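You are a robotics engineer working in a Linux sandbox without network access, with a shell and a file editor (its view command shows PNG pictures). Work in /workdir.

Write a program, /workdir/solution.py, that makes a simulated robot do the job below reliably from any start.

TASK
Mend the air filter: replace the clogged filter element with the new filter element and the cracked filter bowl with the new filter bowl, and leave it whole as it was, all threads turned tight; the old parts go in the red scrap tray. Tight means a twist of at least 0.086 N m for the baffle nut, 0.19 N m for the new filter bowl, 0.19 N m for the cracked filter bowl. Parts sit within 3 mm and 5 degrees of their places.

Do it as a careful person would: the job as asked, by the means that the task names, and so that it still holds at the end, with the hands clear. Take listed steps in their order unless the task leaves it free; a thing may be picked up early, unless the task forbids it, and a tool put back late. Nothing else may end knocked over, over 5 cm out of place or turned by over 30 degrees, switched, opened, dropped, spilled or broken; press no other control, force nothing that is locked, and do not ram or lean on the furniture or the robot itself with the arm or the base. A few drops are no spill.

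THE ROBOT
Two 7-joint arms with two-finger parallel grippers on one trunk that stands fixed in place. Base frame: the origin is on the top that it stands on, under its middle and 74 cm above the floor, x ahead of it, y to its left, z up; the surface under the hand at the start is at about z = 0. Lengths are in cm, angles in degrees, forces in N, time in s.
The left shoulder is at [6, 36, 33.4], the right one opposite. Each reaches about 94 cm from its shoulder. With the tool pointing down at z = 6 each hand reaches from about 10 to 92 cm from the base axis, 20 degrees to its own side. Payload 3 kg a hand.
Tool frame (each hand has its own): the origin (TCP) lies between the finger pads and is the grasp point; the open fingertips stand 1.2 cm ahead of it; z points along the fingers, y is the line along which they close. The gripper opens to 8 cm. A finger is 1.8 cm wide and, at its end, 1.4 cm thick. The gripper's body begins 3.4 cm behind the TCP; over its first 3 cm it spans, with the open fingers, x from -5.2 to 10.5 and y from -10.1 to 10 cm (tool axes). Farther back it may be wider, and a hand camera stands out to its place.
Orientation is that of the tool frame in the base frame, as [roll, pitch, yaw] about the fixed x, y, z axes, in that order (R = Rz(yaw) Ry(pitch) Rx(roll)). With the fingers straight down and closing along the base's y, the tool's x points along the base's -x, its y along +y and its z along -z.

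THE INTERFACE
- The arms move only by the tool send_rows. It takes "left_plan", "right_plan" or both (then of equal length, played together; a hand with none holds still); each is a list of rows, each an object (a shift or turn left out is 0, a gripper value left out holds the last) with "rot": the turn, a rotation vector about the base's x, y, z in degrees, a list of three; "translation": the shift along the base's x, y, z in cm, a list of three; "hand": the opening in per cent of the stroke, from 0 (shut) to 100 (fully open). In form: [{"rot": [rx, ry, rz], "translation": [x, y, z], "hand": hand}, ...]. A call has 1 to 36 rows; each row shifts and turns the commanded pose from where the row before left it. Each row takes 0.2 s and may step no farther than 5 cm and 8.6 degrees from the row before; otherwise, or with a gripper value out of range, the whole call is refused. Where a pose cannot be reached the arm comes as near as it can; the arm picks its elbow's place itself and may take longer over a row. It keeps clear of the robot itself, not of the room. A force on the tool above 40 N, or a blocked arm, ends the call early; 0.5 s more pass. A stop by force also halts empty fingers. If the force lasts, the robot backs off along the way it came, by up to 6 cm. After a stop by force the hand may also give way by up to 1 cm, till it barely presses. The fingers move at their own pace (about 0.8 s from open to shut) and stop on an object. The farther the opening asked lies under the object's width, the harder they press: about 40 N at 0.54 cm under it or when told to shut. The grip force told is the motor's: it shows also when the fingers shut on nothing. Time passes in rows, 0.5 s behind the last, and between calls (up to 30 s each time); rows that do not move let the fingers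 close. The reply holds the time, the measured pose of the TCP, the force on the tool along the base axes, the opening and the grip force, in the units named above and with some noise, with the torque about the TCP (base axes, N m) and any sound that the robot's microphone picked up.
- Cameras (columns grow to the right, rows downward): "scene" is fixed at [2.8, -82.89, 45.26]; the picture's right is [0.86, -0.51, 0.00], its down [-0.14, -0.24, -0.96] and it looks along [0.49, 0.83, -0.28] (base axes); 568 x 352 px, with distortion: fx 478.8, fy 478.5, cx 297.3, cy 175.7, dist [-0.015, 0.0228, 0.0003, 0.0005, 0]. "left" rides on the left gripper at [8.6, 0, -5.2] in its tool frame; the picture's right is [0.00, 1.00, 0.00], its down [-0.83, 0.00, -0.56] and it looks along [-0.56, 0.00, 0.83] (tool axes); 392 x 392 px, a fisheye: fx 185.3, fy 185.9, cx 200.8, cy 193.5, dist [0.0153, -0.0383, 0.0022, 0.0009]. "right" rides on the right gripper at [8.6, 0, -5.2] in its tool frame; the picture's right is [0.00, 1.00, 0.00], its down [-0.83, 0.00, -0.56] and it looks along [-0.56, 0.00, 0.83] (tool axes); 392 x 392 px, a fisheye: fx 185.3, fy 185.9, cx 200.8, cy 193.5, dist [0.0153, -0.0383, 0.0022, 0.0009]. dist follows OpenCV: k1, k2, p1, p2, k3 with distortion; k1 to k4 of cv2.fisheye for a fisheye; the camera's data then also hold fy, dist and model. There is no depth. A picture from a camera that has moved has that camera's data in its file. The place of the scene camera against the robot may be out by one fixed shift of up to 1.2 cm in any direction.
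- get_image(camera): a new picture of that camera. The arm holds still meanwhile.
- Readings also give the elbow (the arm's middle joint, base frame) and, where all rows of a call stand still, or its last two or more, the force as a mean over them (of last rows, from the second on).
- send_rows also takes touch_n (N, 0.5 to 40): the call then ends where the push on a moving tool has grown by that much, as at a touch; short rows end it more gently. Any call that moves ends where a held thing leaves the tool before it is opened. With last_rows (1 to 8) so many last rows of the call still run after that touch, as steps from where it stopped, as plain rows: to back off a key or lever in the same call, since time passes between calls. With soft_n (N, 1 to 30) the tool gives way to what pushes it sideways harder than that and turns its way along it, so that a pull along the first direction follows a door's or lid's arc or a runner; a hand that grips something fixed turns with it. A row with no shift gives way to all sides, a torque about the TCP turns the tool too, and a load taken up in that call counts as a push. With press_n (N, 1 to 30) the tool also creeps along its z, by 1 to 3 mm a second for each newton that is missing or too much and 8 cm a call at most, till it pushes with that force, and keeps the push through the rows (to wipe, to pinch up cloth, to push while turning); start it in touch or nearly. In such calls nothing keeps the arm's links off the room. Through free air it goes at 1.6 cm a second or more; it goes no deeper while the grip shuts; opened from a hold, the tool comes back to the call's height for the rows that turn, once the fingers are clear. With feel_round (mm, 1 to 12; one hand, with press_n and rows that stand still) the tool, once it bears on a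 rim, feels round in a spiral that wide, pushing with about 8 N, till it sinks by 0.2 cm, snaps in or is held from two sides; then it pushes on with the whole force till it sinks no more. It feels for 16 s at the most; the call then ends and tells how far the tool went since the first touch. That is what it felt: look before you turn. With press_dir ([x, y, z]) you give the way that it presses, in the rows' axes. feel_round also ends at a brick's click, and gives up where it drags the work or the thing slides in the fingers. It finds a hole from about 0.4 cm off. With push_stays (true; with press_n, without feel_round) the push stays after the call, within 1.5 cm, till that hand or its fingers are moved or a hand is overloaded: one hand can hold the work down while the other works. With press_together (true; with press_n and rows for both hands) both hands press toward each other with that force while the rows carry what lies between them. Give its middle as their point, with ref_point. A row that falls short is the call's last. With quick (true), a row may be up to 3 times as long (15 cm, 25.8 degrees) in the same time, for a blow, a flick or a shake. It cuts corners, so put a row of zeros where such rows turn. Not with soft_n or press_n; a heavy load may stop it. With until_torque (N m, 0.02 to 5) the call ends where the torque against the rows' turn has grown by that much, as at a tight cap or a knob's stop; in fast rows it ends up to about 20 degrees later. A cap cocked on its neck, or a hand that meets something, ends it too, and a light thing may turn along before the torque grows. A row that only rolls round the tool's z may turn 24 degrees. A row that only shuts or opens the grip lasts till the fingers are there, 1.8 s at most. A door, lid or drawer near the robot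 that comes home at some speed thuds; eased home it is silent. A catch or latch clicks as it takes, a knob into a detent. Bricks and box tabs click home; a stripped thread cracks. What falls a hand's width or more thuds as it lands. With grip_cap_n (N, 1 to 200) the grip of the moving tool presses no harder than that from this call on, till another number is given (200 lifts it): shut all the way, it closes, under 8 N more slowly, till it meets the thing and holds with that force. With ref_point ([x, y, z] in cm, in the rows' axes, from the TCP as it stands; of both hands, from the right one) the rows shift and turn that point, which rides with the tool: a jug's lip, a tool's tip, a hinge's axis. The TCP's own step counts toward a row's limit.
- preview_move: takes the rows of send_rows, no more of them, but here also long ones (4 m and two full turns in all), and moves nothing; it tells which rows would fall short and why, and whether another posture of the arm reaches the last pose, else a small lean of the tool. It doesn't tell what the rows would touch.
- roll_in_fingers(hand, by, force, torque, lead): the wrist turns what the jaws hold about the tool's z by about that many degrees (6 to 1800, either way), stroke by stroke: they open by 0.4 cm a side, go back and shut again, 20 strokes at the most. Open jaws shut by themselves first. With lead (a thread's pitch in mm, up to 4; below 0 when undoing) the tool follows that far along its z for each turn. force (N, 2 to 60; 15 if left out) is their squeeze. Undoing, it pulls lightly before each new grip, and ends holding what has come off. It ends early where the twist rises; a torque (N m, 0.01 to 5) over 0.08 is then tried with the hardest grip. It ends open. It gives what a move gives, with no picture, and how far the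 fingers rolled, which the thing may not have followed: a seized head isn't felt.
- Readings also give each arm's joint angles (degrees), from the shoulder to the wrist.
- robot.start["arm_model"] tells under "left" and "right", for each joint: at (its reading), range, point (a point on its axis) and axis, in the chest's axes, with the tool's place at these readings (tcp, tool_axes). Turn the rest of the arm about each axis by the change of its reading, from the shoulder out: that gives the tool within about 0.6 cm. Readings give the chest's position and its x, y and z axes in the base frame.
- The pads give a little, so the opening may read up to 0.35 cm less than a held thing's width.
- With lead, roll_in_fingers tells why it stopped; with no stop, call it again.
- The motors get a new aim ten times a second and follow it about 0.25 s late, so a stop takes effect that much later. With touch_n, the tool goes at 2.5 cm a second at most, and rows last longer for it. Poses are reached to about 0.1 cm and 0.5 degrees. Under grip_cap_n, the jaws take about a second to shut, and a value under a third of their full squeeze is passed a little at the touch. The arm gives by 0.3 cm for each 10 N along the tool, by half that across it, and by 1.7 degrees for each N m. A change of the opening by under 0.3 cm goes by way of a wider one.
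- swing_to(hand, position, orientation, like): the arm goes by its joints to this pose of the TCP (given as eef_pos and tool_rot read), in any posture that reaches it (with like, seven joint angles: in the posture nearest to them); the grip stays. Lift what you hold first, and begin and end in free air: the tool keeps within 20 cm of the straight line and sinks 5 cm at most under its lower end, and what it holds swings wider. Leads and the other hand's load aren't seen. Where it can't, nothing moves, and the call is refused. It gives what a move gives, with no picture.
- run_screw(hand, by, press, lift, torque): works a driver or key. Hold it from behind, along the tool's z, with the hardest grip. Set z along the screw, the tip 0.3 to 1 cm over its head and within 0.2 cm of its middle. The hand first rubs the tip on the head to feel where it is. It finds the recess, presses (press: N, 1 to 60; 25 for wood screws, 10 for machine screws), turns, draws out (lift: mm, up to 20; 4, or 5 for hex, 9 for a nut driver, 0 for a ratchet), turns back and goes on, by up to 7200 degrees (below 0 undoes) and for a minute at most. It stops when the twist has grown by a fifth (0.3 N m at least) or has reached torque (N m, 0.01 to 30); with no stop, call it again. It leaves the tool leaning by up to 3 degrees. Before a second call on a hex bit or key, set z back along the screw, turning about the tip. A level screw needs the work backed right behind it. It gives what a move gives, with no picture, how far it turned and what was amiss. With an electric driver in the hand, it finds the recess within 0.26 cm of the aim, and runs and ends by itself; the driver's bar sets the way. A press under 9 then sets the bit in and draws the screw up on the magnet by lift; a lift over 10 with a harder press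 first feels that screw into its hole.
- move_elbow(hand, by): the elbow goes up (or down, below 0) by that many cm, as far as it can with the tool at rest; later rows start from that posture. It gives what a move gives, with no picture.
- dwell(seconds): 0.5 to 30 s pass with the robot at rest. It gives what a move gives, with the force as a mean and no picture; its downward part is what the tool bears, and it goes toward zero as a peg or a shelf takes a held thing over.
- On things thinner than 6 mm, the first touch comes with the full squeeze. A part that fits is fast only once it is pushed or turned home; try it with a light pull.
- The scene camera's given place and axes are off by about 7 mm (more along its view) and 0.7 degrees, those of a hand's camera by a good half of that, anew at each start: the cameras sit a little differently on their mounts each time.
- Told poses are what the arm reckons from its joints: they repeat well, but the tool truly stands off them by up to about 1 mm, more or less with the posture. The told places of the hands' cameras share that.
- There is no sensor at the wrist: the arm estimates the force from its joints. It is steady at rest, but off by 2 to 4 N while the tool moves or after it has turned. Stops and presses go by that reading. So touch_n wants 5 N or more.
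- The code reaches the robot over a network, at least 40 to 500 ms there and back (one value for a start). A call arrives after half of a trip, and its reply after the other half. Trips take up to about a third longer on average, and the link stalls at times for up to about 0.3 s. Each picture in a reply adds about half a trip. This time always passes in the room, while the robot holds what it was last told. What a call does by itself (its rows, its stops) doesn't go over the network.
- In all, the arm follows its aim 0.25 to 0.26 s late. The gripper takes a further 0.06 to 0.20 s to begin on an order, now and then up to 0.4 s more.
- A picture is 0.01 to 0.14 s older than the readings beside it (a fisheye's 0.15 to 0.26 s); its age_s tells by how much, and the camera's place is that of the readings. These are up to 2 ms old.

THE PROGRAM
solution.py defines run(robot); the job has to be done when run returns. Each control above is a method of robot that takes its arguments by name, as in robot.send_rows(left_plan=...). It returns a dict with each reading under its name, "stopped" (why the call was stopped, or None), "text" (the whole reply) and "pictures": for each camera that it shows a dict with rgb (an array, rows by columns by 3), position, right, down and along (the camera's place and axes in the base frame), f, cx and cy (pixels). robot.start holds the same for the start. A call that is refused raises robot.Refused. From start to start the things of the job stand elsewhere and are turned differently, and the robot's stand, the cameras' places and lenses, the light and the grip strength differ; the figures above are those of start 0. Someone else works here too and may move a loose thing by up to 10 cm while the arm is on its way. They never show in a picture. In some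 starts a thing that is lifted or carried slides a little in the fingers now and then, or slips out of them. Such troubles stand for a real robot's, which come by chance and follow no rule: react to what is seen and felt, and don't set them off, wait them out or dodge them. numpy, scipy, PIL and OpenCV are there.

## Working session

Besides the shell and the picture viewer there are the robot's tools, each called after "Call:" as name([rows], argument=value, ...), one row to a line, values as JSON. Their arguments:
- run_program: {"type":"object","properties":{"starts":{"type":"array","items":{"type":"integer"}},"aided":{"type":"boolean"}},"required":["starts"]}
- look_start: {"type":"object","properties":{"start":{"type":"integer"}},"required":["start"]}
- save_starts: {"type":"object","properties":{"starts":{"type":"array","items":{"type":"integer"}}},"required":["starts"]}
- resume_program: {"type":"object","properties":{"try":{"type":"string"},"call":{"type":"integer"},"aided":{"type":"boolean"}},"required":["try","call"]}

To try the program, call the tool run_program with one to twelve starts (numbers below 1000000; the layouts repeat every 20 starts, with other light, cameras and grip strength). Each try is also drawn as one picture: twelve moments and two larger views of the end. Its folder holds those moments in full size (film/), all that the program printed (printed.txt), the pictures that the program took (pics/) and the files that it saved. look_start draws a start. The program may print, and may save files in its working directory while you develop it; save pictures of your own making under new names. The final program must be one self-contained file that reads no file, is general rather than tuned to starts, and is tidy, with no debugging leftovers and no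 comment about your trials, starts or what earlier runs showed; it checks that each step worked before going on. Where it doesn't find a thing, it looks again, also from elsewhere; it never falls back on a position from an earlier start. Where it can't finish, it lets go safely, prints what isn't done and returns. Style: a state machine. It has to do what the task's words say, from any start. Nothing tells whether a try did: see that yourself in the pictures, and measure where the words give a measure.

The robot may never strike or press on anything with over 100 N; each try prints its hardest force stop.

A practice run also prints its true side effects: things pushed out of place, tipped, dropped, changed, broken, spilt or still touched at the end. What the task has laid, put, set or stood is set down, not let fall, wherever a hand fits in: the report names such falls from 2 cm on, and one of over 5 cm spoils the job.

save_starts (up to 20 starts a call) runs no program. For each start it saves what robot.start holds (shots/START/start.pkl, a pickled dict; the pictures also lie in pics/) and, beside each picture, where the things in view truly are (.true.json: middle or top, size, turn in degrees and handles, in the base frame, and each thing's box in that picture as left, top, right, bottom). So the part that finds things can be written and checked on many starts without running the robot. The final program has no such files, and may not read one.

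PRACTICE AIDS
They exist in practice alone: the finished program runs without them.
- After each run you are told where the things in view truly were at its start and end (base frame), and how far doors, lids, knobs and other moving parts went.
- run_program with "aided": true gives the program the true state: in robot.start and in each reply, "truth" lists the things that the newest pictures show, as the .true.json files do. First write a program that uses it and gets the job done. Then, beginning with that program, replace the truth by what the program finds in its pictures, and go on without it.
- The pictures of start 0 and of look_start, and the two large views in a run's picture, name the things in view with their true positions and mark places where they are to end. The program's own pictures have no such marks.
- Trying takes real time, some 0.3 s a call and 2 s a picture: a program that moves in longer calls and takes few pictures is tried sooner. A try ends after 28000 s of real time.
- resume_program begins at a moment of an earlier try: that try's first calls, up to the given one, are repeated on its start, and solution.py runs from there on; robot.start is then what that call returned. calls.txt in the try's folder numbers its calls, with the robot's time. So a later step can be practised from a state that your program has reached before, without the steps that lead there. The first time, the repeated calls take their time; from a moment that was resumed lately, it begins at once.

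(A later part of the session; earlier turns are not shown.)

```bash
cd /workdir && cat src/d2_see.py src/e_plan.py
```

```text
# ---------------------------------------------------------------------------- seeing

CELL = 0.3
TABLE = np.stack(np.meshgrid(np.arange(-12, 78, CELL), np.arange(-54, 66, CELL), [0.0], indexing='ij'), -1)[:, :, 0]
GRIPPER_TINT = np.array([0.25, 0.0])
COARSE_TO_FINE = ((12.0, 0.4), (3.0, 0.1))   # reach of an edge in pixels, first step of the search


def blurred(image, sigma):
    return cv2.GaussianBlur(image.astype(np.float32), (0, 0), sigma)


class Picture:
    """A picture of a hand's camera: the ray and the tint of each pixel."""

    def __init__(self, shot, arm, mount_error):
        self.axes = np.array([shot['right'], shot['down'], shot['along']], float)
        self.told, self.mount_error = np.array(shot['position'], float), mount_error
        self.focal, self.centre = np.array([shot['f'], shot['fy']]), np.array([shot['cx'], shot['cy']])
        self.distortion = np.array(shot['dist'], float)
        size = np.array(shot['rgb'].shape[1::-1])
        pixels = np.stack(np.meshgrid(*map(np.arange, size)), -1)
        flat = cv2.fisheye.undistortPoints((pixels - self.centre) / self.focal, np.eye(3), self.distortion)
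        rays = np.dstack([flat, np.ones(flat.shape[:2])]) @ self.axes
        self.rays = rays / np.linalg.norm(rays, axis=2, keepdims=True)
        lit = np.linalg.norm(pixels - size / 2, axis=2) < size[0] / 2 - 6
        free, on_body = self.past_gripper(arm)
        self.valid = lit & free
        tint = np.log(blurred(shot['rgb'], 0.6) + 6) @ np.array([[1, -0.5], [0, 1], [-1, -0.5]])
        mat = np.median(tint[lit & on_body], 0) - GRIPPER_TINT
        alike = self.valid & (np.abs(tint - mat).max(2) < 0.1)
        self.tint = tint - (np.median(tint[alike], 0) if alike.sum() > 2000 else mat)

    @property
    def place(self):
        return self.told + self.mount_error @ self.axes

    def past_gripper(self, arm):
        """The pixels that see past the gripper, and those that lie well on its grey body."""
        frame = arm.orientation.as_matrix()
        start, rays = (self.place - arm.position) @ frame, self.rays @ frame
        free, gap = True, arm.read('width') / 2 - 0.25
        for x in (0.9, -0.9, 2.4):
            hit = start + rays * ((start[0] - x) / np.maximum(-rays[..., :1], 1e-3))
            free = free & ((hit[..., 2] > 1.9) | (np.abs(hit[..., 1]) < gap) | (x > 1))
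        return free & (hit[..., 2] > -3.6), hit[..., 2] < -4.5

    def share(self, tint):
        """How surely each pixel shows the tint, from 0 to 1."""
        (cool, warm), (purple, green) = tint.warmth, tint.greenness
        warmth, greenness = self.tint[..., 0], self.tint[..., 1]
        inside = np.min([warmth - cool, warm - warmth, 2 * (greenness - purple), 2 * (green - greenness)], 0)
        return (np.clip(0.5 + inside / tint.softness, 0, 1) * self.valid).astype(np.float32)

    def read_at(self, image, points):
        """What an image of the picture's size holds where these points are seen."""
        local = (points - self.place) @ self.axes.T
        off_axis = np.hypot(local[..., :1], local[..., 1:2]) + 1e-9
        angle = np.minimum(np.arctan2(off_axis, local[..., 2:]), 1.3)
        bent = angle * np.polyval([*self.distortion[::-1], 1.0], angle ** 2)
        pixels = self.centre + self.focal * local[..., :2] * bent / off_axis
        return cv2.remap(image.astype(np.float32), pixels.astype(np.float32), None, cv2.INTER_LINEAR)

    def plan_view(self, image, *heights):
        """The image as a map of the table: the least that it holds over each cell at these heights."""
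        return np.min([self.read_at(image, TABLE + UP * z) for z in heights], 0)

    def takes_in(self, shape, foot, axis):
        """Whether nearly all of a part lies in the free part of the picture."""
        return self.read_at(self.valid, rims(shape, foot, axis)[None]).mean() > 0.9


class Patch:
    """The pixels round the place where a skin is expected, to compare its outline with."""

    def __init__(self, picture, skin, foot, axis):
        self.picture, self.sections = picture, skin.sections
        radius, low, high = skin.sections[0][0], skin.sections[0][1], skin.sections[-1][2]
        toward = foot + axis * (low + high) / 2 - picture.place
        distance = np.linalg.norm(toward)
        reach = (np.hypot(radius, (high - low) / 2) + 1.2) / distance + 0.03
        near = picture.valid & (picture.rays @ toward > distance * np.cos(reach))
        share = picture.share(skin.tint)
        self.rays, self.share = picture.rays[near], share[near]
        self.edges = [(share - blurred(share, sigma) / (blurred(picture.valid, sigma) + 1e-6))[near]
                      for sigma, _ in COARSE_TO_FINE]

    def outside(self, foot, axis):
        """By about how many pixels each ray misses the skin; below 0 where it hits."""
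        start = self.picture.place - foot
        level = start - axis * (start @ axis)
        climb, along = self.rays @ axis + 1e-9, self.rays @ level
        run = np.maximum(1 - climb ** 2, 1e-9)
        misses = []
        for radius, *heights in self.sections:
            ends = (np.array(heights)[:, None] - start @ axis) / climb
            way = np.clip(-along / run, ends.min(0), ends.max(0))
            off_axis = np.sqrt(np.maximum(level @ level + 2 * way * along + way ** 2 * run, 0))
            misses.append((off_axis - radius) / (np.abs(way) + 1e-9))
        return np.min(misses, 0) * self.picture.focal[0]

    def score(self, foot, axis, level):
        return -np.tanh(self.outside(foot, axis)) @ self.edges[level]

    def match(self, foot, axis):
        """How much more of the tint there is inside the outline than just round it: 1 at best."""
        outside = self.outside(foot, axis)
        inner, ring = self.share[outside < -0.5], self.share[(outside > 1.5) & (outside < 5)]
        return inner.mean() - ring.mean() if len(inner) > 2 and len(ring) > 2 else 0.0


def fit(patches, stance, start):
    """The numbers for which stance(numbers, patch), a foot and an axis, suits the patches best, and the match."""
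    numbers = np.array(start, float)
    for level, (_, step) in enumerate(COARSE_TO_FINE):
        simplex = numbers + np.vstack([0 * numbers, step * np.eye(len(numbers))])
        numbers = minimize(lambda trial: -sum(patch.score(*stance(trial, patch), level) for patch in patches),
                           numbers, method='Nelder-Mead',
                           options={'initial_simplex': simplex, 'xatol': step / 10, 'fatol': np.inf}).x
    return numbers, np.mean([patch.match(*stance(numbers, patch)) for patch in patches])


def fit_part(picture, part, foot, axis, ways):
    """Shifts a part along these directions until it suits the picture. Gives its foot and the match."""
    patches = [Patch(picture, skin, foot, axis) for skin in part.skins]
    shift, match = fit(patches, lambda shift, _: (foot + shift @ ways, axis), np.zeros(len(ways)))
    return foot + shift @ ways, match


def match_outline(plan, template, yaws):
    """Slides and turns a template over a map of the table. Gives the best [x, y, yaw] and its score."""
    steps = np.arange(-90, 91) * CELL
    around = np.stack(np.meshgrid(steps, steps, [0.0], indexing='ij'), -1)[:, :, 0]
    scores = []
    for yaw in yaws:
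        weights = template(*np.moveaxis(to_local(around, [0, 0, yaw])[..., :2], -1, 0)).astype(np.float32)
        scores.append(cv2.filter2D(plan, -1, weights / np.abs(weights).sum(), borderType=cv2.BORDER_CONSTANT))
    turn, *cell = np.unravel_index(np.argmax(scores), np.shape(scores))
    return np.array([*TABLE[tuple(cell)][:2], yaws[turn]]), np.max(scores)


def tray_template(x, y):
    outside = np.maximum(np.abs(x) - TRAY_INSIDE[0], np.abs(y) - TRAY_INSIDE[1]) - TRAY_WALL
    return -np.sign(outside) * (np.abs(outside) < 1.5)


def leaflet_template(depth, across):
    """Paper behind the front edge; mat before it and, with more weight, beside its ends."""
    beyond = np.abs(across) - LEAFLET_HALF_WIDTH
    return np.where(depth > 0, -np.sign(beyond) * (1 + 4 * (beyond > -3)), -1) * (np.abs(depth) < 2.5) * (beyond < 3)


LEVEL, PLUMB = np.eye(3)[:2], np.eye(3)[2:]
CONFIRMED, CONVINCING = 0.5, 0.72   # the match of a part where it is expected, and anywhere else


class Eyes:
    """Finds things in the pictures of the hands' cameras and enters them in the room."""

    def __init__(self, robot, room):
        self.robot, self.room = robot, room
        self.mount_errors = {'left': np.zeros(3), 'right': np.zeros(3)}
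        self.overviews = []

    def take(self, arm):
        shot = self.robot.get_image(camera=arm.side)['pictures'][arm.side]
        return Picture(shot, arm, self.mount_errors[arm.side])

    def shows(self, picture, part, foot, axis):
        return (picture.takes_in(part.shape, foot, axis)
                and not self.room.hides(picture.place[None], part, foot + axis * part.shape.height / 2)[0])

    def find(self, pictures, part, z=0.0):
        """The foot of the part wherever it stands at that height, or None."""
        skin, found = part.skins[0], [(CONVINCING, None)]
        radius, low, high = skin.sections[0]
        for picture in pictures:
            plan = picture.plan_view(picture.share(skin.tint), z + low + 0.1, z + high - 0.1)
            blobs = blurred(plan, 0.5 * radius / CELL) - blurred(plan, 1.5 * radius / CELL)
            peaks = (blobs > 0.2) & (blobs == cv2.dilate(blobs, np.ones((9, 9))))
            spots = TABLE[peaks][np.argsort(-blobs[peaks])] + UP * z
            for spot in islice((spot for spot in spots if self.shows(picture, part, spot, UP)), 4):
                rest = spot if z else self.room.resting(spot)
                foot, match = fit_part(picture, part, rest, UP, LEVEL)
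                if self.shows(picture, part, foot, UP):
                    found.append((match, foot))
        return max(found, key=lambda entry: entry[0])[1]

    def find_tray(self, picture):
        """Tells whether the tray stands somewhere else than was known."""
        room = self.room
        plan = picture.plan_view(picture.share(RED) - picture.share(MAT), 0.0, TRAY_RIM)
        tray, score = match_outline(plan, tray_template, np.arange(0.0, 180.0, 3.0))
        if score < 0.62:
            return False
        moved = room.tray is not None and np.linalg.norm((tray - room.tray)[:2]) > 2.0
        if moved:
            tray[2] = room.tray[2] + (tray[2] - room.tray[2] + 90) % 180 - 90
            for part in room.parts:
                if part.place == Place.TRAY:
                    part.foot = from_local(to_local(part.foot, room.tray), tray)
        if moved or room.tray is None or score > 0.8:
            room.tray = tray
        return moved

    def survey(self, arm):
        """Adds a picture from above to those of the whole table. Tells whether everything has been found."""
        room, pictures = self.room, self.overviews
        pictures.append(self.take(arm))
        mat = np.max([picture.plan_view(picture.share(MAT), 0.0) for picture in pictures], 0)
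        seen = np.max([picture.plan_view(picture.valid, 0.0) for picture in pictures], 0)
        room.far_edge = TABLE[(mat > 0.5).sum(1) * CELL > 12, 0, 0].max(initial=0.0)
        leaflet, score = match_outline(seen - 2 * mat, leaflet_template, np.arange(-60.0, 61.0, 2.0))
        room.leaflet = leaflet if score > 0.6 else None
        self.find_tray(pictures[-1])
        if room.filter is None:
            foot = self.find(pictures[-1:], room.old_bowl, BOWL.seat)
            if foot is None:
                return False
            room.set_filter(foot[:2])
        for part in room.parts:
            if part.place == Place.UNKNOWN:
                room.put_down(part, self.find(pictures, part))
        return (len(pictures) > 1 and room.tray is not None and room.leaflet is not None
                and all(part.place != Place.UNKNOWN for part in room.parts))

    def look(self, arm, wanted=None):
        """Checks the loose things that are in view, and measures the wanted part anew. Tells whether any has moved."""
        room, picture = self.room, self.take(arm)
        moved = self.find_tray(picture)
        for part in room.parts:
            if part.place == Place.TABLE or (part is wanted and part.place == Place.TRAY):
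                before = part.foot
                foot, match = fit_part(picture, part, before, part.axis, LEVEL)
                if match < CONFIRMED:
                    if not self.shows(picture, part, before, part.axis):
                        continue
                    foot = self.find([picture], part)
                elif part is not wanted:
                    continue
                if part is wanted or foot is not None:
                    room.put_down(part, foot)
                    moved = moved or foot is None or np.linalg.norm(foot - before) > 1.2
            elif part.place == Place.UNKNOWN:
                room.put_down(part, self.find([picture], part))
        return moved

    def is_between_fingers(self, arm, part):
        picture = self.take(arm)
        foot, match = fit_part(picture, part, part.foot, part.axis, LEVEL)
        if match > CONFIRMED:
            return np.linalg.norm(foot - part.foot) < 0.8
        return self.room.hides(picture.place[None], part, part.middle)[0]

    def height_on_filter(self, arm, part):
        """How far above its seat the part is on the filter's axis, or None if it is not there."""
        picture, seat = self.take(arm), self.room.on_axis(part.shape.seat)
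        foot, match = fit_part(picture, part, seat + 0.2 * UP, UP, PLUMB)
        return foot[2] - seat[2] if match > 0.25 and -0.6 < foot[2] - seat[2] < 2.0 else None

    def find_filter(self, arm):
        """Measures the filter's axis from close by."""
        foot, match = fit_part(self.take(arm), self.room.old_bowl, self.room.old_bowl.foot, UP, LEVEL)
        if match < CONFIRMED:
            raise Trouble('the old bowl is not where it was seen')
        self.room.set_filter(foot[:2])

    def calibrate(self, arm, pictures):
        """Finds how the camera sits on its mount, from pictures of the old bowl on the felt axis."""
        foot = self.room.old_bowl.foot
        patches = [Patch(picture, AMBER_WALL, foot, UP) for picture in pictures]
        error, match = fit(patches, lambda error, patch: (foot - error @ patch.picture.axes, UP), np.zeros(3))
        if match > CONFIRMED:
            self.mount_errors[arm.side] += error

    def slide_in_fingers(self, arm):
        """How far below its reckoned place the held part is seen, or None if it does not show well."""
        foot, axis = arm.load.placed(arm.pose)
        seen, match = fit_part(self.take(arm), arm.load.part, foot, axis, PLUMB)
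        return foot[2] - seen[2] if match > CONFIRMED else None


# ---------------------------------------------------------------------------- planning

HUBS = ((30.0, 0.0), (36.0, -14.0), (28.0, 14.0))
TILTS = (0, -15, 15, -30, 30, -45, -60)
NEAREST_WRIST, FARTHEST_WRIST = 30.5, 80.0   # level distance from the shoulder
ABOVE_LOOSE_PARTS = 11.5                     # height of the tool at which the fingers pass over them


def hover_over(pose, part):
    """The pose from which the hand comes down on the part, and to which it lifts it."""
    if part.place == Place.FILTER:
        return at_height(pose, part.shape.clear + part.shape.grip)
    return at_height(pose, max(pose[2] + 7.0, ABOVE_LOOSE_PARTS))


def unlike(ranked):
    """Leaves out the poses that are close to a better one."""
    kept = []
    for cost, pose in ranked:
        if all(np.abs((pose - other) / [2.5, 2.5, 2.5, 20, 10]).max() > 1 for other in kept):
            kept.append(pose)
            yield cost, pose


class Planner:
    """Finds the poses at which a hand fits in, and the ways between them."""

    def __init__(self, room, worker):
        self.room, self.worker = room, worker

    def leg(self, arm, start, goal, opening, load):
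        """The lowest way up, across and down that keeps clear of things."""
        for z in np.arange(max(start[2], goal[2]), 60.0, 2.0):
            ends = at_height(start, z), at_height(goal, z)
            poses = between(*ends, int(np.abs((ends[1] - ends[0]) / [2, 2, 2, 10, 10]).max()) + 1)
            gaps, _ = self.room.clearance(arm, np.vstack([ends[0], poses, goal]), opening, load=load)
            if gaps[:-1].min() > np.clip(min(gaps[0], gaps[-1]) - 0.1, 1.0, 2.0):
                return [pose for pose, last in zip((*ends, goal), (start, *ends)) if np.abs(pose - last).max() > 0.01]
        return None

    def ways(self, arm, start, goal, opening, load):
        """The straight way, then ways by a point between the arms at which the hand turns."""
        for hub in (None, *HUBS):
            stations = [start, goal]
            if hub is not None:
                turn = between(make_pose([*hub, 0], *start[3:]), make_pose([*hub, 0], *goal[3:]), 12)
                z = next(z for z in np.arange(max(min(start[2], goal[2]), 14.0), 200.0, 2.0) if z > 50 or
                         self.room.clearance(arm, raised(turn, z), opening, load=load)[0].min() > 2.0)
                stations[1:1] = [make_pose([*hub, z], *pose[3:]) for pose in (start, goal)]
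            legs = [self.leg(arm, *ends, opening, load) for ends in zip(stations, stations[1:])]
            if None not in legs:
                yield sum(legs, [])

    def way_to(self, arm, goal, onward=(), opening=None):
        """A way to the goal that the arm can go, and go on from through the onward poses."""
        for way in self.ways(arm, arm.aim, goal, opening or arm.opening, arm.load):
            if not way + list(onward) or arm.reaches(way + list(onward)):
                return way
        return None

    def ranked(self, arm, poses, opening, but=None, load=None, extra=0.0):
        """Those of the poses at which the hand fits in, with their costs, the most comfortable first."""
        poses = np.array(poses)
        gaps, off_robot = self.room.clearance(arm, poses, opening, but, load)
        wrists = poses[:, :3] - WRIST_BEHIND * tool_frame(poses).as_matrix()[:, :, 2]
        reach = np.linalg.norm((wrists - arm.shoulder)[:, :2], axis=1)
        cost = (np.abs(poses[:, 4]) / 8 + np.abs(poses[:, 3] - arm.easy_yaw) / 90 + extra
                + 2 * np.maximum(2.5 - gaps, 0) + np.maximum(4 - off_robot, 0)
                + np.maximum(NEAREST_WRIST + 2.5 - reach, 0))
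        least = 0.3 if arm.load else 0.6
        fits = (gaps > least) & (off_robot > -1.5) & (reach > NEAREST_WRIST) & (reach < FARTHEST_WRIST)
        return [(cost[k], poses[k]) for k in np.argsort(cost) if fits[k]]

    def grasps(self, arm, part, tilt):
        """Ranked poses that grip the part; better those from which the camera sees it."""
        poses = np.array([make_pose(part.foot + UP * part.shape.grip, yaw, tilt) for yaw in arm.yaws])
        cameras = poses[:, :3] + tool_frame(poses).apply(CAMERA)
        rise = (hover_over(poses[0], part) - poses[0])[:3]
        blind = 4.0 * self.room.hides(cameras + rise, part, part.middle) + self.room.hides(cameras, part, part.middle)
        return self.ranked(arm, poses, part.shape.opening, but=part, extra=blind)

    def poses_over(self, arm, load, spots, costs, tilt, opening):
        """Ranked poses that set the load down on one of the spots."""
        offsets = np.array([load.pose_over(np.zeros(3), yaw, tilt) for yaw in arm.yaws])
        poses = (np.pad(spots, ((0, 0), (0, 2)))[:, None] + offsets).reshape(-1, 5)
        ranked = self.ranked(arm, poses, opening, load.part, load, np.repeat(costs, len(offsets)))
        return list(islice(unlike(ranked), 12))

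    def in_tray(self, arm, load, tilt):
        shape = load.part.shape
        shares = np.array(list(product(np.linspace(-1, 1, 5), repeat=2)))
        spots = np.column_stack([shares * (TRAY_INSIDE - shape.radius - 1.3), np.full(len(shares), TRAY_FLOOR)])
        costs = 0.3 * (2 - np.abs(shares).sum(1))
        return self.poses_over(arm, load, from_local(spots, self.room.tray), costs, tilt, shape.width + 1.2)

    def on_table(self, arm, load, tilt):
        """Spots on open table, best well away from other things, where the worker can turn about the part."""
        room, part = self.room, load.part
        spots = np.array(list(product(np.arange(18.0, 55, 2), np.arange(-32.0, 33, 2), [0.0])))
        free = np.minimum(room.gaps(spots, part), room.outside_tray(spots))
        usable = (free > 4.5) & (np.linalg.norm((spots - self.worker.shoulder)[:, :2], axis=1) > 33)
        spots, free = spots[usable], free[usable]
        turns = self.worker.easy_yaw + np.arange(-90, 91, 30)
        poses = np.array([make_pose(spot + UP * part.shape.grip, yaw) for spot in spots for yaw in turns])
        gaps, _ = room.clearance(self.worker, poses, part.shape.opening, but=part)
        gaps = np.minimum(gaps, 3).reshape(len(spots), -1)
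        quarter = np.max([gaps[:, k:k + 4].min(1) for k in range(4)], 0)
        costs = (2 * (3 - quarter) + 0.3 * (3 - np.maximum(gaps.min(1), 0))
                 + 0.3 * np.maximum(8 + part.shape.height / 2 - free, 0) + 0.3 * np.maximum(24 - robot_gap(spots), 0)
                 + np.linalg.norm(spots[:, :2] - room.filter, axis=1) / 30)
        best = np.argsort(costs)[:20]
        return self.poses_over(arm, load, spots[best], costs[best], tilt, part.shape.opening)

    def carries(self, arm, part, goals):
        """Grasps of the part, each with the poses that goals() gives to set it down at; the best first."""
        found = []
        for tilt in TILTS:
            grasps = self.grasps(arm, part, tilt)
            ends = grasps and goals(arm, Load.gripped(part, grasps[0][1]), tilt)
            if ends:
                found += [(cost + ends[0][0], grasp, [end for _, end in ends]) for cost, grasp in grasps]
        return sorted(found, key=lambda carry: carry[0])

    def first_carry(self, arm, part, carries):
        """The first grasp that the arm reaches and can go on from to one of its ends, and the way there."""
        hopeless = set()
        for _, grasp, ends in carries[:60]:
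            hover = hover_over(grasp, part)
            way = grasp[4] not in hopeless and self.way_to(arm, hover, [grasp, hover], part.shape.opening)
            if way or way == []:
                load = Load.gripped(part, grasp)
                if not ends or any(arm.reaches(way + [grasp, hover] + rest + [end]) for end in ends
                                   for rest in islice(self.ways(arm, hover, raised(end, 4.0), part.shape.width, load), 2)):
                    return grasp, way
                hopeless.add(grasp[4])
        return None
```

```bash
cd /workdir && cat src/f_job.py
```

```text
# ---------------------------------------------------------------------------- the job

LOOKOUTS = [make_pose(point, yaw) for *point, yaw in (
    (27, 0, 36, 0), (32, 16, 34, 0), (24, 8, 34, 165), (30, -12, 34, 90), (38, -4, 34, 165),
    (28, 22, 34, 90), (42, 4, 36, 0), (20, 0, 36, 120))]
PLAIN_POSTURE = [0, -30, -6, 80, -4, 130, -8]         # of a parked arm
TUCKED_POSTURE = [54, -38, -24, 78, -21, 136, 19]     # the same with the shoulder's bulge turned away
MOST_TROUBLES = 12


class State(Enum):
    SURVEY = auto()
    FEEL_AXIS = auto()
    NEXT_STEP = auto()
    UNSCREW = auto()
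    SCRAP = auto()
    SET_ASIDE = auto()
    FETCH = auto()
    SEAT = auto()
    START_THREAD = auto()
    TIGHTEN = auto()
    SEARCH = auto()
    RECOVER = auto()
    INSPECT = auto()
    GIVE_UP = auto()
    DONE = auto()


class Job:
    """The state machine. Each state is the method of its name and gives the state that follows."""

    def __init__(self, robot):
        self.robot = robot
        self.room = room = Room()
        self.worker, self.helper = Arm(robot, 'right'), Arm(robot, 'left')
        self.arm = self.worker
        self.eyes = Eyes(robot, room)
        self.planner = Planner(room, self.worker)
        self.stroke = None   # the lowest and the highest yaw of the hand at the filter
        self.troubles = 0
        self.agenda = [(State.SURVEY, room.old_bowl), (State.FEEL_AXIS, room.old_bowl),
                       (State.UNSCREW, room.old_bowl), (State.SET_ASIDE, room.old_bowl),
                       (State.UNSCREW, room.nut), (State.SET_ASIDE, room.nut),
                       (State.SCRAP, room.old_element), (State.SCRAP, room.old_bowl),
                       (State.SEAT, room.new_element),
                       (State.START_THREAD, room.nut), (State.TIGHTEN, room.nut),
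                       (State.START_THREAD, room.new_bowl), (State.TIGHTEN, room.new_bowl),
                       (State.INSPECT, room.new_bowl)]

    @property
    def part(self):
        """The part that the present step is about."""
        return self.agenda[0][1]

    def run(self):
        state = State.NEXT_STEP
        while state != State.DONE:
            try:
                state = getattr(self, state.name.lower())()
            except (Trouble, self.robot.Refused) as trouble:
                print('Trouble:', trouble)
                self.troubles += 1
                state = State.RECOVER if self.troubles <= MOST_TROUBLES else State.GIVE_UP

    # ------------------------------------------------------------------------ going about

    def go(self, way):
        arrived = self.arm.move(*way)
        self.check_held()
        if not arrived:
            raise Trouble('the arm was stopped on its way')
        self.arm.trim()

    def travel(self, goal):
        way = self.planner.way_to(self.arm, goal)
        if way is None:
            raise Trouble('there is no way for the arm')
        self.go(way)

    def lookouts(self):
        """Takes the hand to one place after another from which it overlooks the table."""
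        for pose in LOOKOUTS:
            way = self.planner.way_to(self.arm, pose)
            if way is not None:
                self.go(way)
                yield

    def park(self, arm):
        """Lifts the hand up and out to its own side."""
        rest = make_pose([30, 42 * arm.sign, 75], 0)
        arm.move(at_height(arm.aim, max(arm.aim[2], 45)), make_pose([38, 40 * arm.sign, 55], 0), rest)
        arm.swing(rest, TUCKED_POSTURE)

    def use(self, arm):
        """Makes this the arm at work; the other one keeps out of its way."""
        if arm is not self.arm:
            self.travel(make_pose([*HUBS[0], 40], 0))
            self.park(self.arm)
            self.arm = arm
            arm.swing(arm.aim, PLAIN_POSTURE)
            self.go([make_pose([38, 40 * arm.sign, 55], 0), make_pose([*HUBS[0], 40], 0)])

    def over_filter(self, shape, foot, yaw):
        """The pose at which the hand holds a part on the filter's axis, its foot at that height."""
        return make_pose(self.room.on_axis(foot + shape.grip), yaw)

    # ------------------------------------------------------------------------ handling

    def check_held(self):
        arm = self.arm
        if arm.load and abs(arm.read('width') - arm.load.part.shape.width) > 0.45:
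            part = arm.load.part
            part.foot, part.place, arm.load = arm.load.placed(arm.pose)[0], Place.UNKNOWN, None
            raise Trouble(f'the {part.name} has left the fingers')

    def check_slide(self):
        """Allows for it if the held part has slid down in the fingers."""
        arm = self.arm
        slide = self.eyes.slide_in_fingers(arm)
        if slide is not None and 0.28 < slide < 2.0:
            arm.load.foot = arm.load.foot - arm.orientation.inv().apply(UP * slide)

    def close_on(self, part):
        if abs(self.arm.shut(part.shape.squeeze) - part.shape.width) > 0.3:
            if part.place != Place.FILTER:
                part.place = Place.UNKNOWN
            raise Trouble(f'the fingers missed the {part.name}')

    def approach(self, part, choose):
        """Brings the open fingers round the part, at the grasp that choose() gives with its way."""
        arm = self.arm
        for _ in range(6):
            choice = choose()
            if choice is None:
                return False
            grasp, way = choice
            arm.opening = part.shape.opening
            self.go([fingers(arm.opening)] + way)
            if part.place != Place.FILTER:
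                before = part.foot
                if self.look_at(part):
                    continue
                grasp = grasp + [*(part.foot - before), 0, 0]
                self.go([at_height(grasp, arm.aim[2])])
            if not arm.lower(grasp[2], gently_from=0.0):
                raise Trouble(f'the fingers do not get round the {part.name}')
            if part.place == Place.FILTER or self.eyes.is_between_fingers(arm, part):
                return True
            self.go([hover_over(arm.aim, part)])
            self.look_at(part)
        raise Trouble(f'the {part.name} does not stay where it is')

    def look_at(self, part):
        """Tells whether the part or something near it has moved."""
        moved = self.eyes.look(self.arm, part)
        if part.place == Place.UNKNOWN:
            raise Trouble(f'the {part.name} is not where it was')
        return moved

    def lift(self, part):
        """Lifts the part that the fingers are shut on."""
        arm = self.arm
        hover = hover_over(arm.aim, part)
        arm.load, arm.opening = Load.gripped(part, arm.pose), part.shape.width
        part.place = Place.HAND
        arm.move(raised(arm.aim, 1.0), stride=0.4)
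        self.check_held()
        self.go([hover])

    def pick_for(self, part, goals):
        """Picks the part up, with either arm, in such a way that it can be brought to one of the goals."""
        def cost(arm):
            carries = self.planner.carries(arm, part, goals)
            return carries[0][0] + (0 if arm is self.worker else 8.0) if carries else np.inf

        costs = {arm: cost(arm) for arm in (self.worker, self.helper)}
        for arm in sorted(costs, key=costs.get):
            if np.isfinite(costs[arm]):
                self.use(arm)
                if self.approach(part, lambda: self.planner.first_carry(
                        arm, part, self.planner.carries(arm, part, goals))):
                    self.close_on(part)
                    self.lift(part)
                    return True
        return False

    def put(self, goals, spread):
        """Sets the held part down at the best of the goals that the arm reaches, and opens the fingers by spread."""
        arm, part = self.arm, self.arm.load.part
        for _ in range(5):
            ends = [end for _, end in goals(arm, arm.load, round(arm.aim[4]))]
            choices = ((end, self.planner.way_to(arm, raised(end, 4.0), [end, raised(end, 9.0)])) for end in ends)
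            end, way = next((choice for choice in choices if choice[1] is not None), (None, None))
            if end is None:
                return False
            spot = end[:3] - arm.load.pose_over(np.zeros(3), *end[3:])[:3]
            self.go(way)
            if self.eyes.look(arm):
                continue
            self.check_slide()
            end = arm.load.pose_over(spot, *end[3:])
            arm.lower(end[2] - 0.15, gently_from=1.3)
            self.check_held()
            if arm.aim[2] > end[2] + 1.5:
                raise Trouble(f'something is in the way of the {part.name}')
            self.room.put_down(part, arm.load.placed(arm.pose)[0])
            arm.load = None
            arm.open(part.shape.width + spread)
            self.go([hover_over(arm.aim, part)])
            self.look_at(part)
            return True
        raise Trouble(f'the {part.name} cannot be set down')

    def move_to_open_table(self, part):
        """Stands the part where the worker gets at it from above."""
        if not self.arm.load and not self.pick_for(part, self.planner.on_table):
            raise Trouble(f'the {part.name} is out of reach')
        if not self.put(self.planner.on_table, spread=2.4):
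            raise Trouble(f'there is no room for the {part.name}')

    def lower_onto_filter(self, part, foot, yaw):
        """Lowers the held part along the filter's axis until its foot is at that height or touches."""
        arm = self.arm
        self.travel(arm.load.pose_over(self.room.on_axis(part.shape.clear + 1.0), yaw))
        self.check_slide()
        self.go([arm.load.pose_over(self.room.on_axis(part.shape.clear), yaw)])
        goal = arm.load.pose_over(self.room.on_axis(foot), yaw)
        arm.lower(goal[2], gently_from=1.2)
        self.check_held()
        if arm.aim[2] > goal[2] + 1.2:
            self.agenda.insert(0, (State.SET_ASIDE, part))
            raise Trouble(f'the {part.name} does not go onto the filter')

    def surround(self, part, yaw):
        """Brings the worker's open fingers round a part that is on the filter."""
        self.use(self.worker)
        pose = self.over_filter(part.shape, part.shape.seat, yaw)
        self.arm.open(part.shape.width + 1.2)
        if np.abs(self.arm.aim - pose)[:3].max() > 1.5:
            self.travel(hover_over(pose, part))
            if not self.arm.lower(pose[2]):
                raise Trouble(f'the fingers do not get round the {part.name}')

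    def turn_by_stroke(self, part, start, end, foot, rise, squeeze):
        """Takes a new grip at one yaw and turns the part to the other, following its thread."""
        arm, shape = self.arm, part.shape
        arm.move(fingers(shape.width + 1.2), self.over_filter(shape, foot, arm.aim[3]),
                 self.over_filter(shape, foot, start), fingers(0),
                 self.over_filter(shape, foot + rise, end), grip_cap_n=squeeze)
        if abs(arm.read('width') - shape.width) > 0.3:
            raise Trouble(f'the fingers missed the {part.name}')

    # ------------------------------------------------------------------------ states

    def next_step(self):
        if not self.agenda:
            return State.DONE
        if self.troubles > MOST_TROUBLES:
            return State.GIVE_UP
        return State.SEARCH if self.part.place == Place.UNKNOWN else self.agenda[0][0]

    def step_done(self):
        self.agenda.pop(0)
        return State.NEXT_STEP

    def survey(self):
        if not self.eyes.overviews:
            self.park(self.helper)
            self.go([at_height(self.arm.aim, max(self.arm.aim[2], 38)), at_height(LOOKOUTS[0], 38)])
        for _ in self.lookouts():
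            if self.eyes.survey(self.arm):
                return self.step_done()
        print('Not everything was found on the table.')
        return State.GIVE_UP

    def feel_axis(self):
        """Chooses the stroke of the wrist, and finds the axis by gripping the old bowl from two sides."""
        arm, room, bowl = self.arm, self.room, self.room.old_bowl
        for span, shift in product((180, 135, 90), (0, 45, -45, 75, -75)):
            low, high = arm.easy_yaw + shift - span / 2, arm.easy_yaw + shift + span / 2
            below = [self.over_filter(ELEMENT, ELEMENT.seat, yaw) for yaw in np.linspace(low, high, 13)]
            above = [self.over_filter(BOWL, BOWL.clear, yaw) for yaw in (high, low)]
            if room.clearance(arm, below, BOWL.opening, but=bowl)[0].min() > 0.8:
                way = self.planner.way_to(arm, above[0], [above[1], below[0], below[-1]])
                if way is not None:
                    break
        else:
            raise Trouble('the hand cannot turn about the filter')
        self.stroke = low, high
        self.go([fingers(FULL_OPENING)] + way)
        self.eyes.find_filter(arm)
        self.go([self.over_filter(BOWL, BOWL.clear, low + 90)])
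        if not arm.lower(BOWL.seat + BOWL.grip, gently_from=0.0):
            raise Trouble('the fingers do not get round the old bowl')
        for yaw, opening in ((low + 90, 7.0), (low, 7.0), (low + 90, 6.0), (low, 6.0)):
            arm.move(fingers(opening), self.over_filter(BOWL, BOWL.seat, arm.aim[3]),
                     self.over_filter(BOWL, BOWL.seat, yaw))
            self.close_on(bowl)
            closing = heading(yaw + 90)[:2]
            room.set_filter(room.filter + closing * (closing @ (arm.position[:2] - room.filter)))
        arm.open(BOWL.opening)
        pictures = [self.eyes.take(arm)]
        self.go([self.over_filter(BOWL, BOWL.clear, low)])
        self.eyes.calibrate(arm, pictures + [self.eyes.take(arm)])
        return self.step_done()

    def unscrew(self):
        """Turns the part by strokes of the wrist until it follows a light pull, and lifts it off."""
        arm, part, shape = self.worker, self.part, self.part.shape
        low, high = self.stroke
        lead = shape.pitch * (high - low) / 360
        self.surround(part, low)
        for count in range(int(1.6 * shape.thread / lead) + 1):
            foot = shape.seat + min(count * lead, shape.thread)
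            self.turn_by_stroke(part, low, high, foot, lead, squeeze=30 if count else 36)
            if (count + 1) * lead > 0.65 * shape.thread and arm.follows_pull():
                part.foot = self.room.on_axis(arm.position[2] - shape.grip)
                self.step_done()
                self.lift(part)
                return State.NEXT_STEP
        raise Trouble(f'the {part.name} does not come off')

    def scrap(self):
        part = self.part
        if part.place == Place.TRAY:
            return self.step_done()
        if not ((self.arm.load or self.pick_for(part, self.planner.in_tray))
                and self.put(self.planner.in_tray, spread=1.2)):
            self.troubles += 1
            self.move_to_open_table(part)
        return State.NEXT_STEP

    def set_aside(self):
        if self.part.place in (Place.HAND, Place.FILTER):
            self.move_to_open_table(self.part)
        return self.step_done()

    def fetch(self):
        """Takes the part from straight above, after squeezing it from a second side if there is room."""
        arm, part, shape = self.worker, self.part, self.part.shape

        def grasps():
            return [(cost, grasp, None) for cost, grasp in self.planner.grasps(arm, part, 0)]

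        if grasps():
            self.use(arm)
        if not grasps() or not self.approach(part, lambda: self.planner.first_carry(arm, part, grasps())):
            self.troubles += 1
            self.move_to_open_table(part)
            return State.NEXT_STEP
        self.close_on(part)
        yaws = [grasp[3] for _, grasp, _ in grasps()]
        for turn in sorted((90, -90), key=lambda turn: abs(arm.aim[3] + turn - arm.easy_yaw)):
            second = arm.aim + [0, 0, 0, turn, 0]
            if (all(np.isclose(yaws, arm.aim[3] + turn * k / 6, atol=2).any() for k in range(7))
                    and arm.reaches([second, hover_over(second, part)])):
                arm.move(fingers(shape.opening), second)
                self.close_on(part)
                part.foot = np.array([*arm.position[:2], part.foot[2]])
                break
        self.lift(part)
        return State.NEXT_STEP

    def seat(self):
        """Sets the element on the filter and centres it from two sides, so that it sinks into its seat."""
        arm, part, shape = self.worker, self.part, self.part.shape
        low, high = self.stroke
        if part.place == Place.FILTER:
            self.surround(part, high)
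        elif not arm.load:
            return State.FETCH
        else:
            self.lower_onto_filter(part, shape.seat - 0.05, np.clip(arm.aim[3], low + 90, high))
            arm.load, part.place, part.foot = None, Place.FILTER, self.room.on_axis(shape.seat)
        for yaw in (arm.aim[3] - 90, arm.aim[3]):
            arm.move(fingers(shape.width + 1.2), self.over_filter(shape, shape.seat, arm.aim[3]),
                     self.over_filter(shape, shape.seat, yaw))
            self.close_on(part)
        arm.open(shape.opening)
        self.go([hover_over(arm.aim, part)])
        height = self.eyes.height_on_filter(arm, part)
        if height is not None and height > 0.6:
            raise Trouble(f'the {part.name} has not sunk into its seat')
        return self.step_done()

    def start_thread(self):
        """Sets the part on its thread and screws it most of the way down."""
        arm, part, shape = self.worker, self.part, self.part.shape
        if not arm.load:
            return State.FETCH
        low, high = self.stroke
        lead, entry = shape.pitch * (high - low) / 360, shape.seat + shape.thread
        self.lower_onto_filter(part, entry - 0.15, high)
        start = arm.load.pose_over(self.room.on_axis(entry - 0.12), high)
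        extra = max(arm.position[2] - start[2] - 0.3, 0.0)
        turn = [arm.load.pose_over(self.room.on_axis(entry - 0.12 + extra - lead * share), high + (low - high) * share)
                for share in np.linspace(0, 1, round((high - low) / 22.5) + 1)]
        arm.move(*turn)
        self.check_held()
        if arm.follows_pull():
            self.agenda.insert(0, (State.SET_ASIDE, part))
            raise Trouble(f'the {part.name} has not taken its thread')
        arm.move(raised(turn[-1], 0.12))
        arm.load, part.place, part.foot = None, Place.FILTER, self.room.on_axis(shape.seat)
        self.step_done()
        for count in range(1, int((shape.thread / shape.pitch - 0.4) * 360 / (high - low))):
            self.turn_by_stroke(part, high, low, entry - count * lead, -lead, shape.squeeze)
        return State.NEXT_STEP

    def tighten(self):
        """Turns the part until a further try does not move it; takes it off again if it is not home by then."""
        arm, room, part, shape = self.worker, self.room, self.part, self.part.shape
        yaw = sum(self.stroke) / 2
        self.surround(part, yaw)
        for _ in range(9):
            arm.move(self.over_filter(shape, shape.seat + 0.04, yaw))
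            if arm.turn_home(shape):
                break
        else:
            raise Trouble(f'the {part.name} does not get tight')
        arm.open(shape.opening)
        self.go([self.over_filter(shape, shape.seat, yaw)])
        height = self.eyes.height_on_filter(arm, part)
        self.go([hover_over(arm.aim, part)])
        if height is None or height > 0.33:
            under = [(State.SEAT, room.new_element)] if part is room.nut else []
            self.agenda[:0] = [(State.UNSCREW, part), (State.SET_ASIDE, part), *under, (State.START_THREAD, part)]
            raise Trouble(f'the {part.name} is tight but not home')
        return self.step_done()

    def inspect(self):
        """Takes the hand clear and makes sure that no old part stands outside the tray."""
        room = self.room
        self.travel(LOOKOUTS[0])
        picture = self.eyes.take(self.arm)
        for part in (room.old_element, room.old_bowl):
            foot = self.eyes.find([picture], part)
            if foot is not None and room.outside_tray(foot) > 2.0:
                room.put_down(part, foot)
                self.agenda.insert(0, (State.SCRAP, part))
                raise Trouble(f'the {part.name} is not in the tray')
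        print('The filter is mended.')
        return self.step_done()

    def search(self):
        """Looks for a part that is lost: on the filter if it was last there, then from all round."""
        room, part = self.room, self.part
        if np.linalg.norm(part.foot[:2] - room.filter) < 4.0:
            self.travel(self.over_filter(part.shape, part.shape.clear, sum(self.stroke) / 2))
            height = self.eyes.height_on_filter(self.arm, part)
            self.eyes.look(self.arm)
            if height is not None and part.place == Place.UNKNOWN:
                part.place, part.foot = Place.FILTER, room.on_axis(part.shape.seat + height)
                return State.NEXT_STEP
        for _ in self.lookouts():
            self.eyes.look(self.arm)
            if part.place != Place.UNKNOWN:
                return State.NEXT_STEP
        print(f'The {part.name} is not to be seen.')
        return State.GIVE_UP

    def recover(self):
        """Gets the hand clear, with what it still holds; the step is then taken up anew."""
        arm = self.arm
        self.check_held()
        if not arm.load:
            arm.open(max(arm.read('width'), self.part.shape.width) + 1.2)
        near_filter = self.room.filter is not None and np.linalg.norm(arm.aim[:2] - self.room.filter) < 6
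        arm.move(at_height(arm.aim, max(arm.aim[2], 23.0 if near_filter else 13.0)), stride=2.0)
        self.check_held()
        if self.stroke:
            self.eyes.look(arm)
        return State.NEXT_STEP

    def give_up(self):
        """Sets down what the hand holds, lifts it clear and says what is left to do."""
        arm = self.arm
        with suppress(Trouble, self.robot.Refused):
            if arm.load:
                self.put(self.planner.on_table, spread=2.4)
        with suppress(self.robot.Refused):
            if not arm.load:
                arm.open(max(arm.read('width'), self.part.shape.width) + 1.2)
            arm.move(at_height(arm.aim, max(arm.aim[2], 30.0)), stride=2.0)
        for state, part in self.agenda:
            print(f"Not done: {state.name.lower().replace('_', ' ')} ({part.name})")
        return State.DONE


def run(robot):
    Job(robot).run()
```

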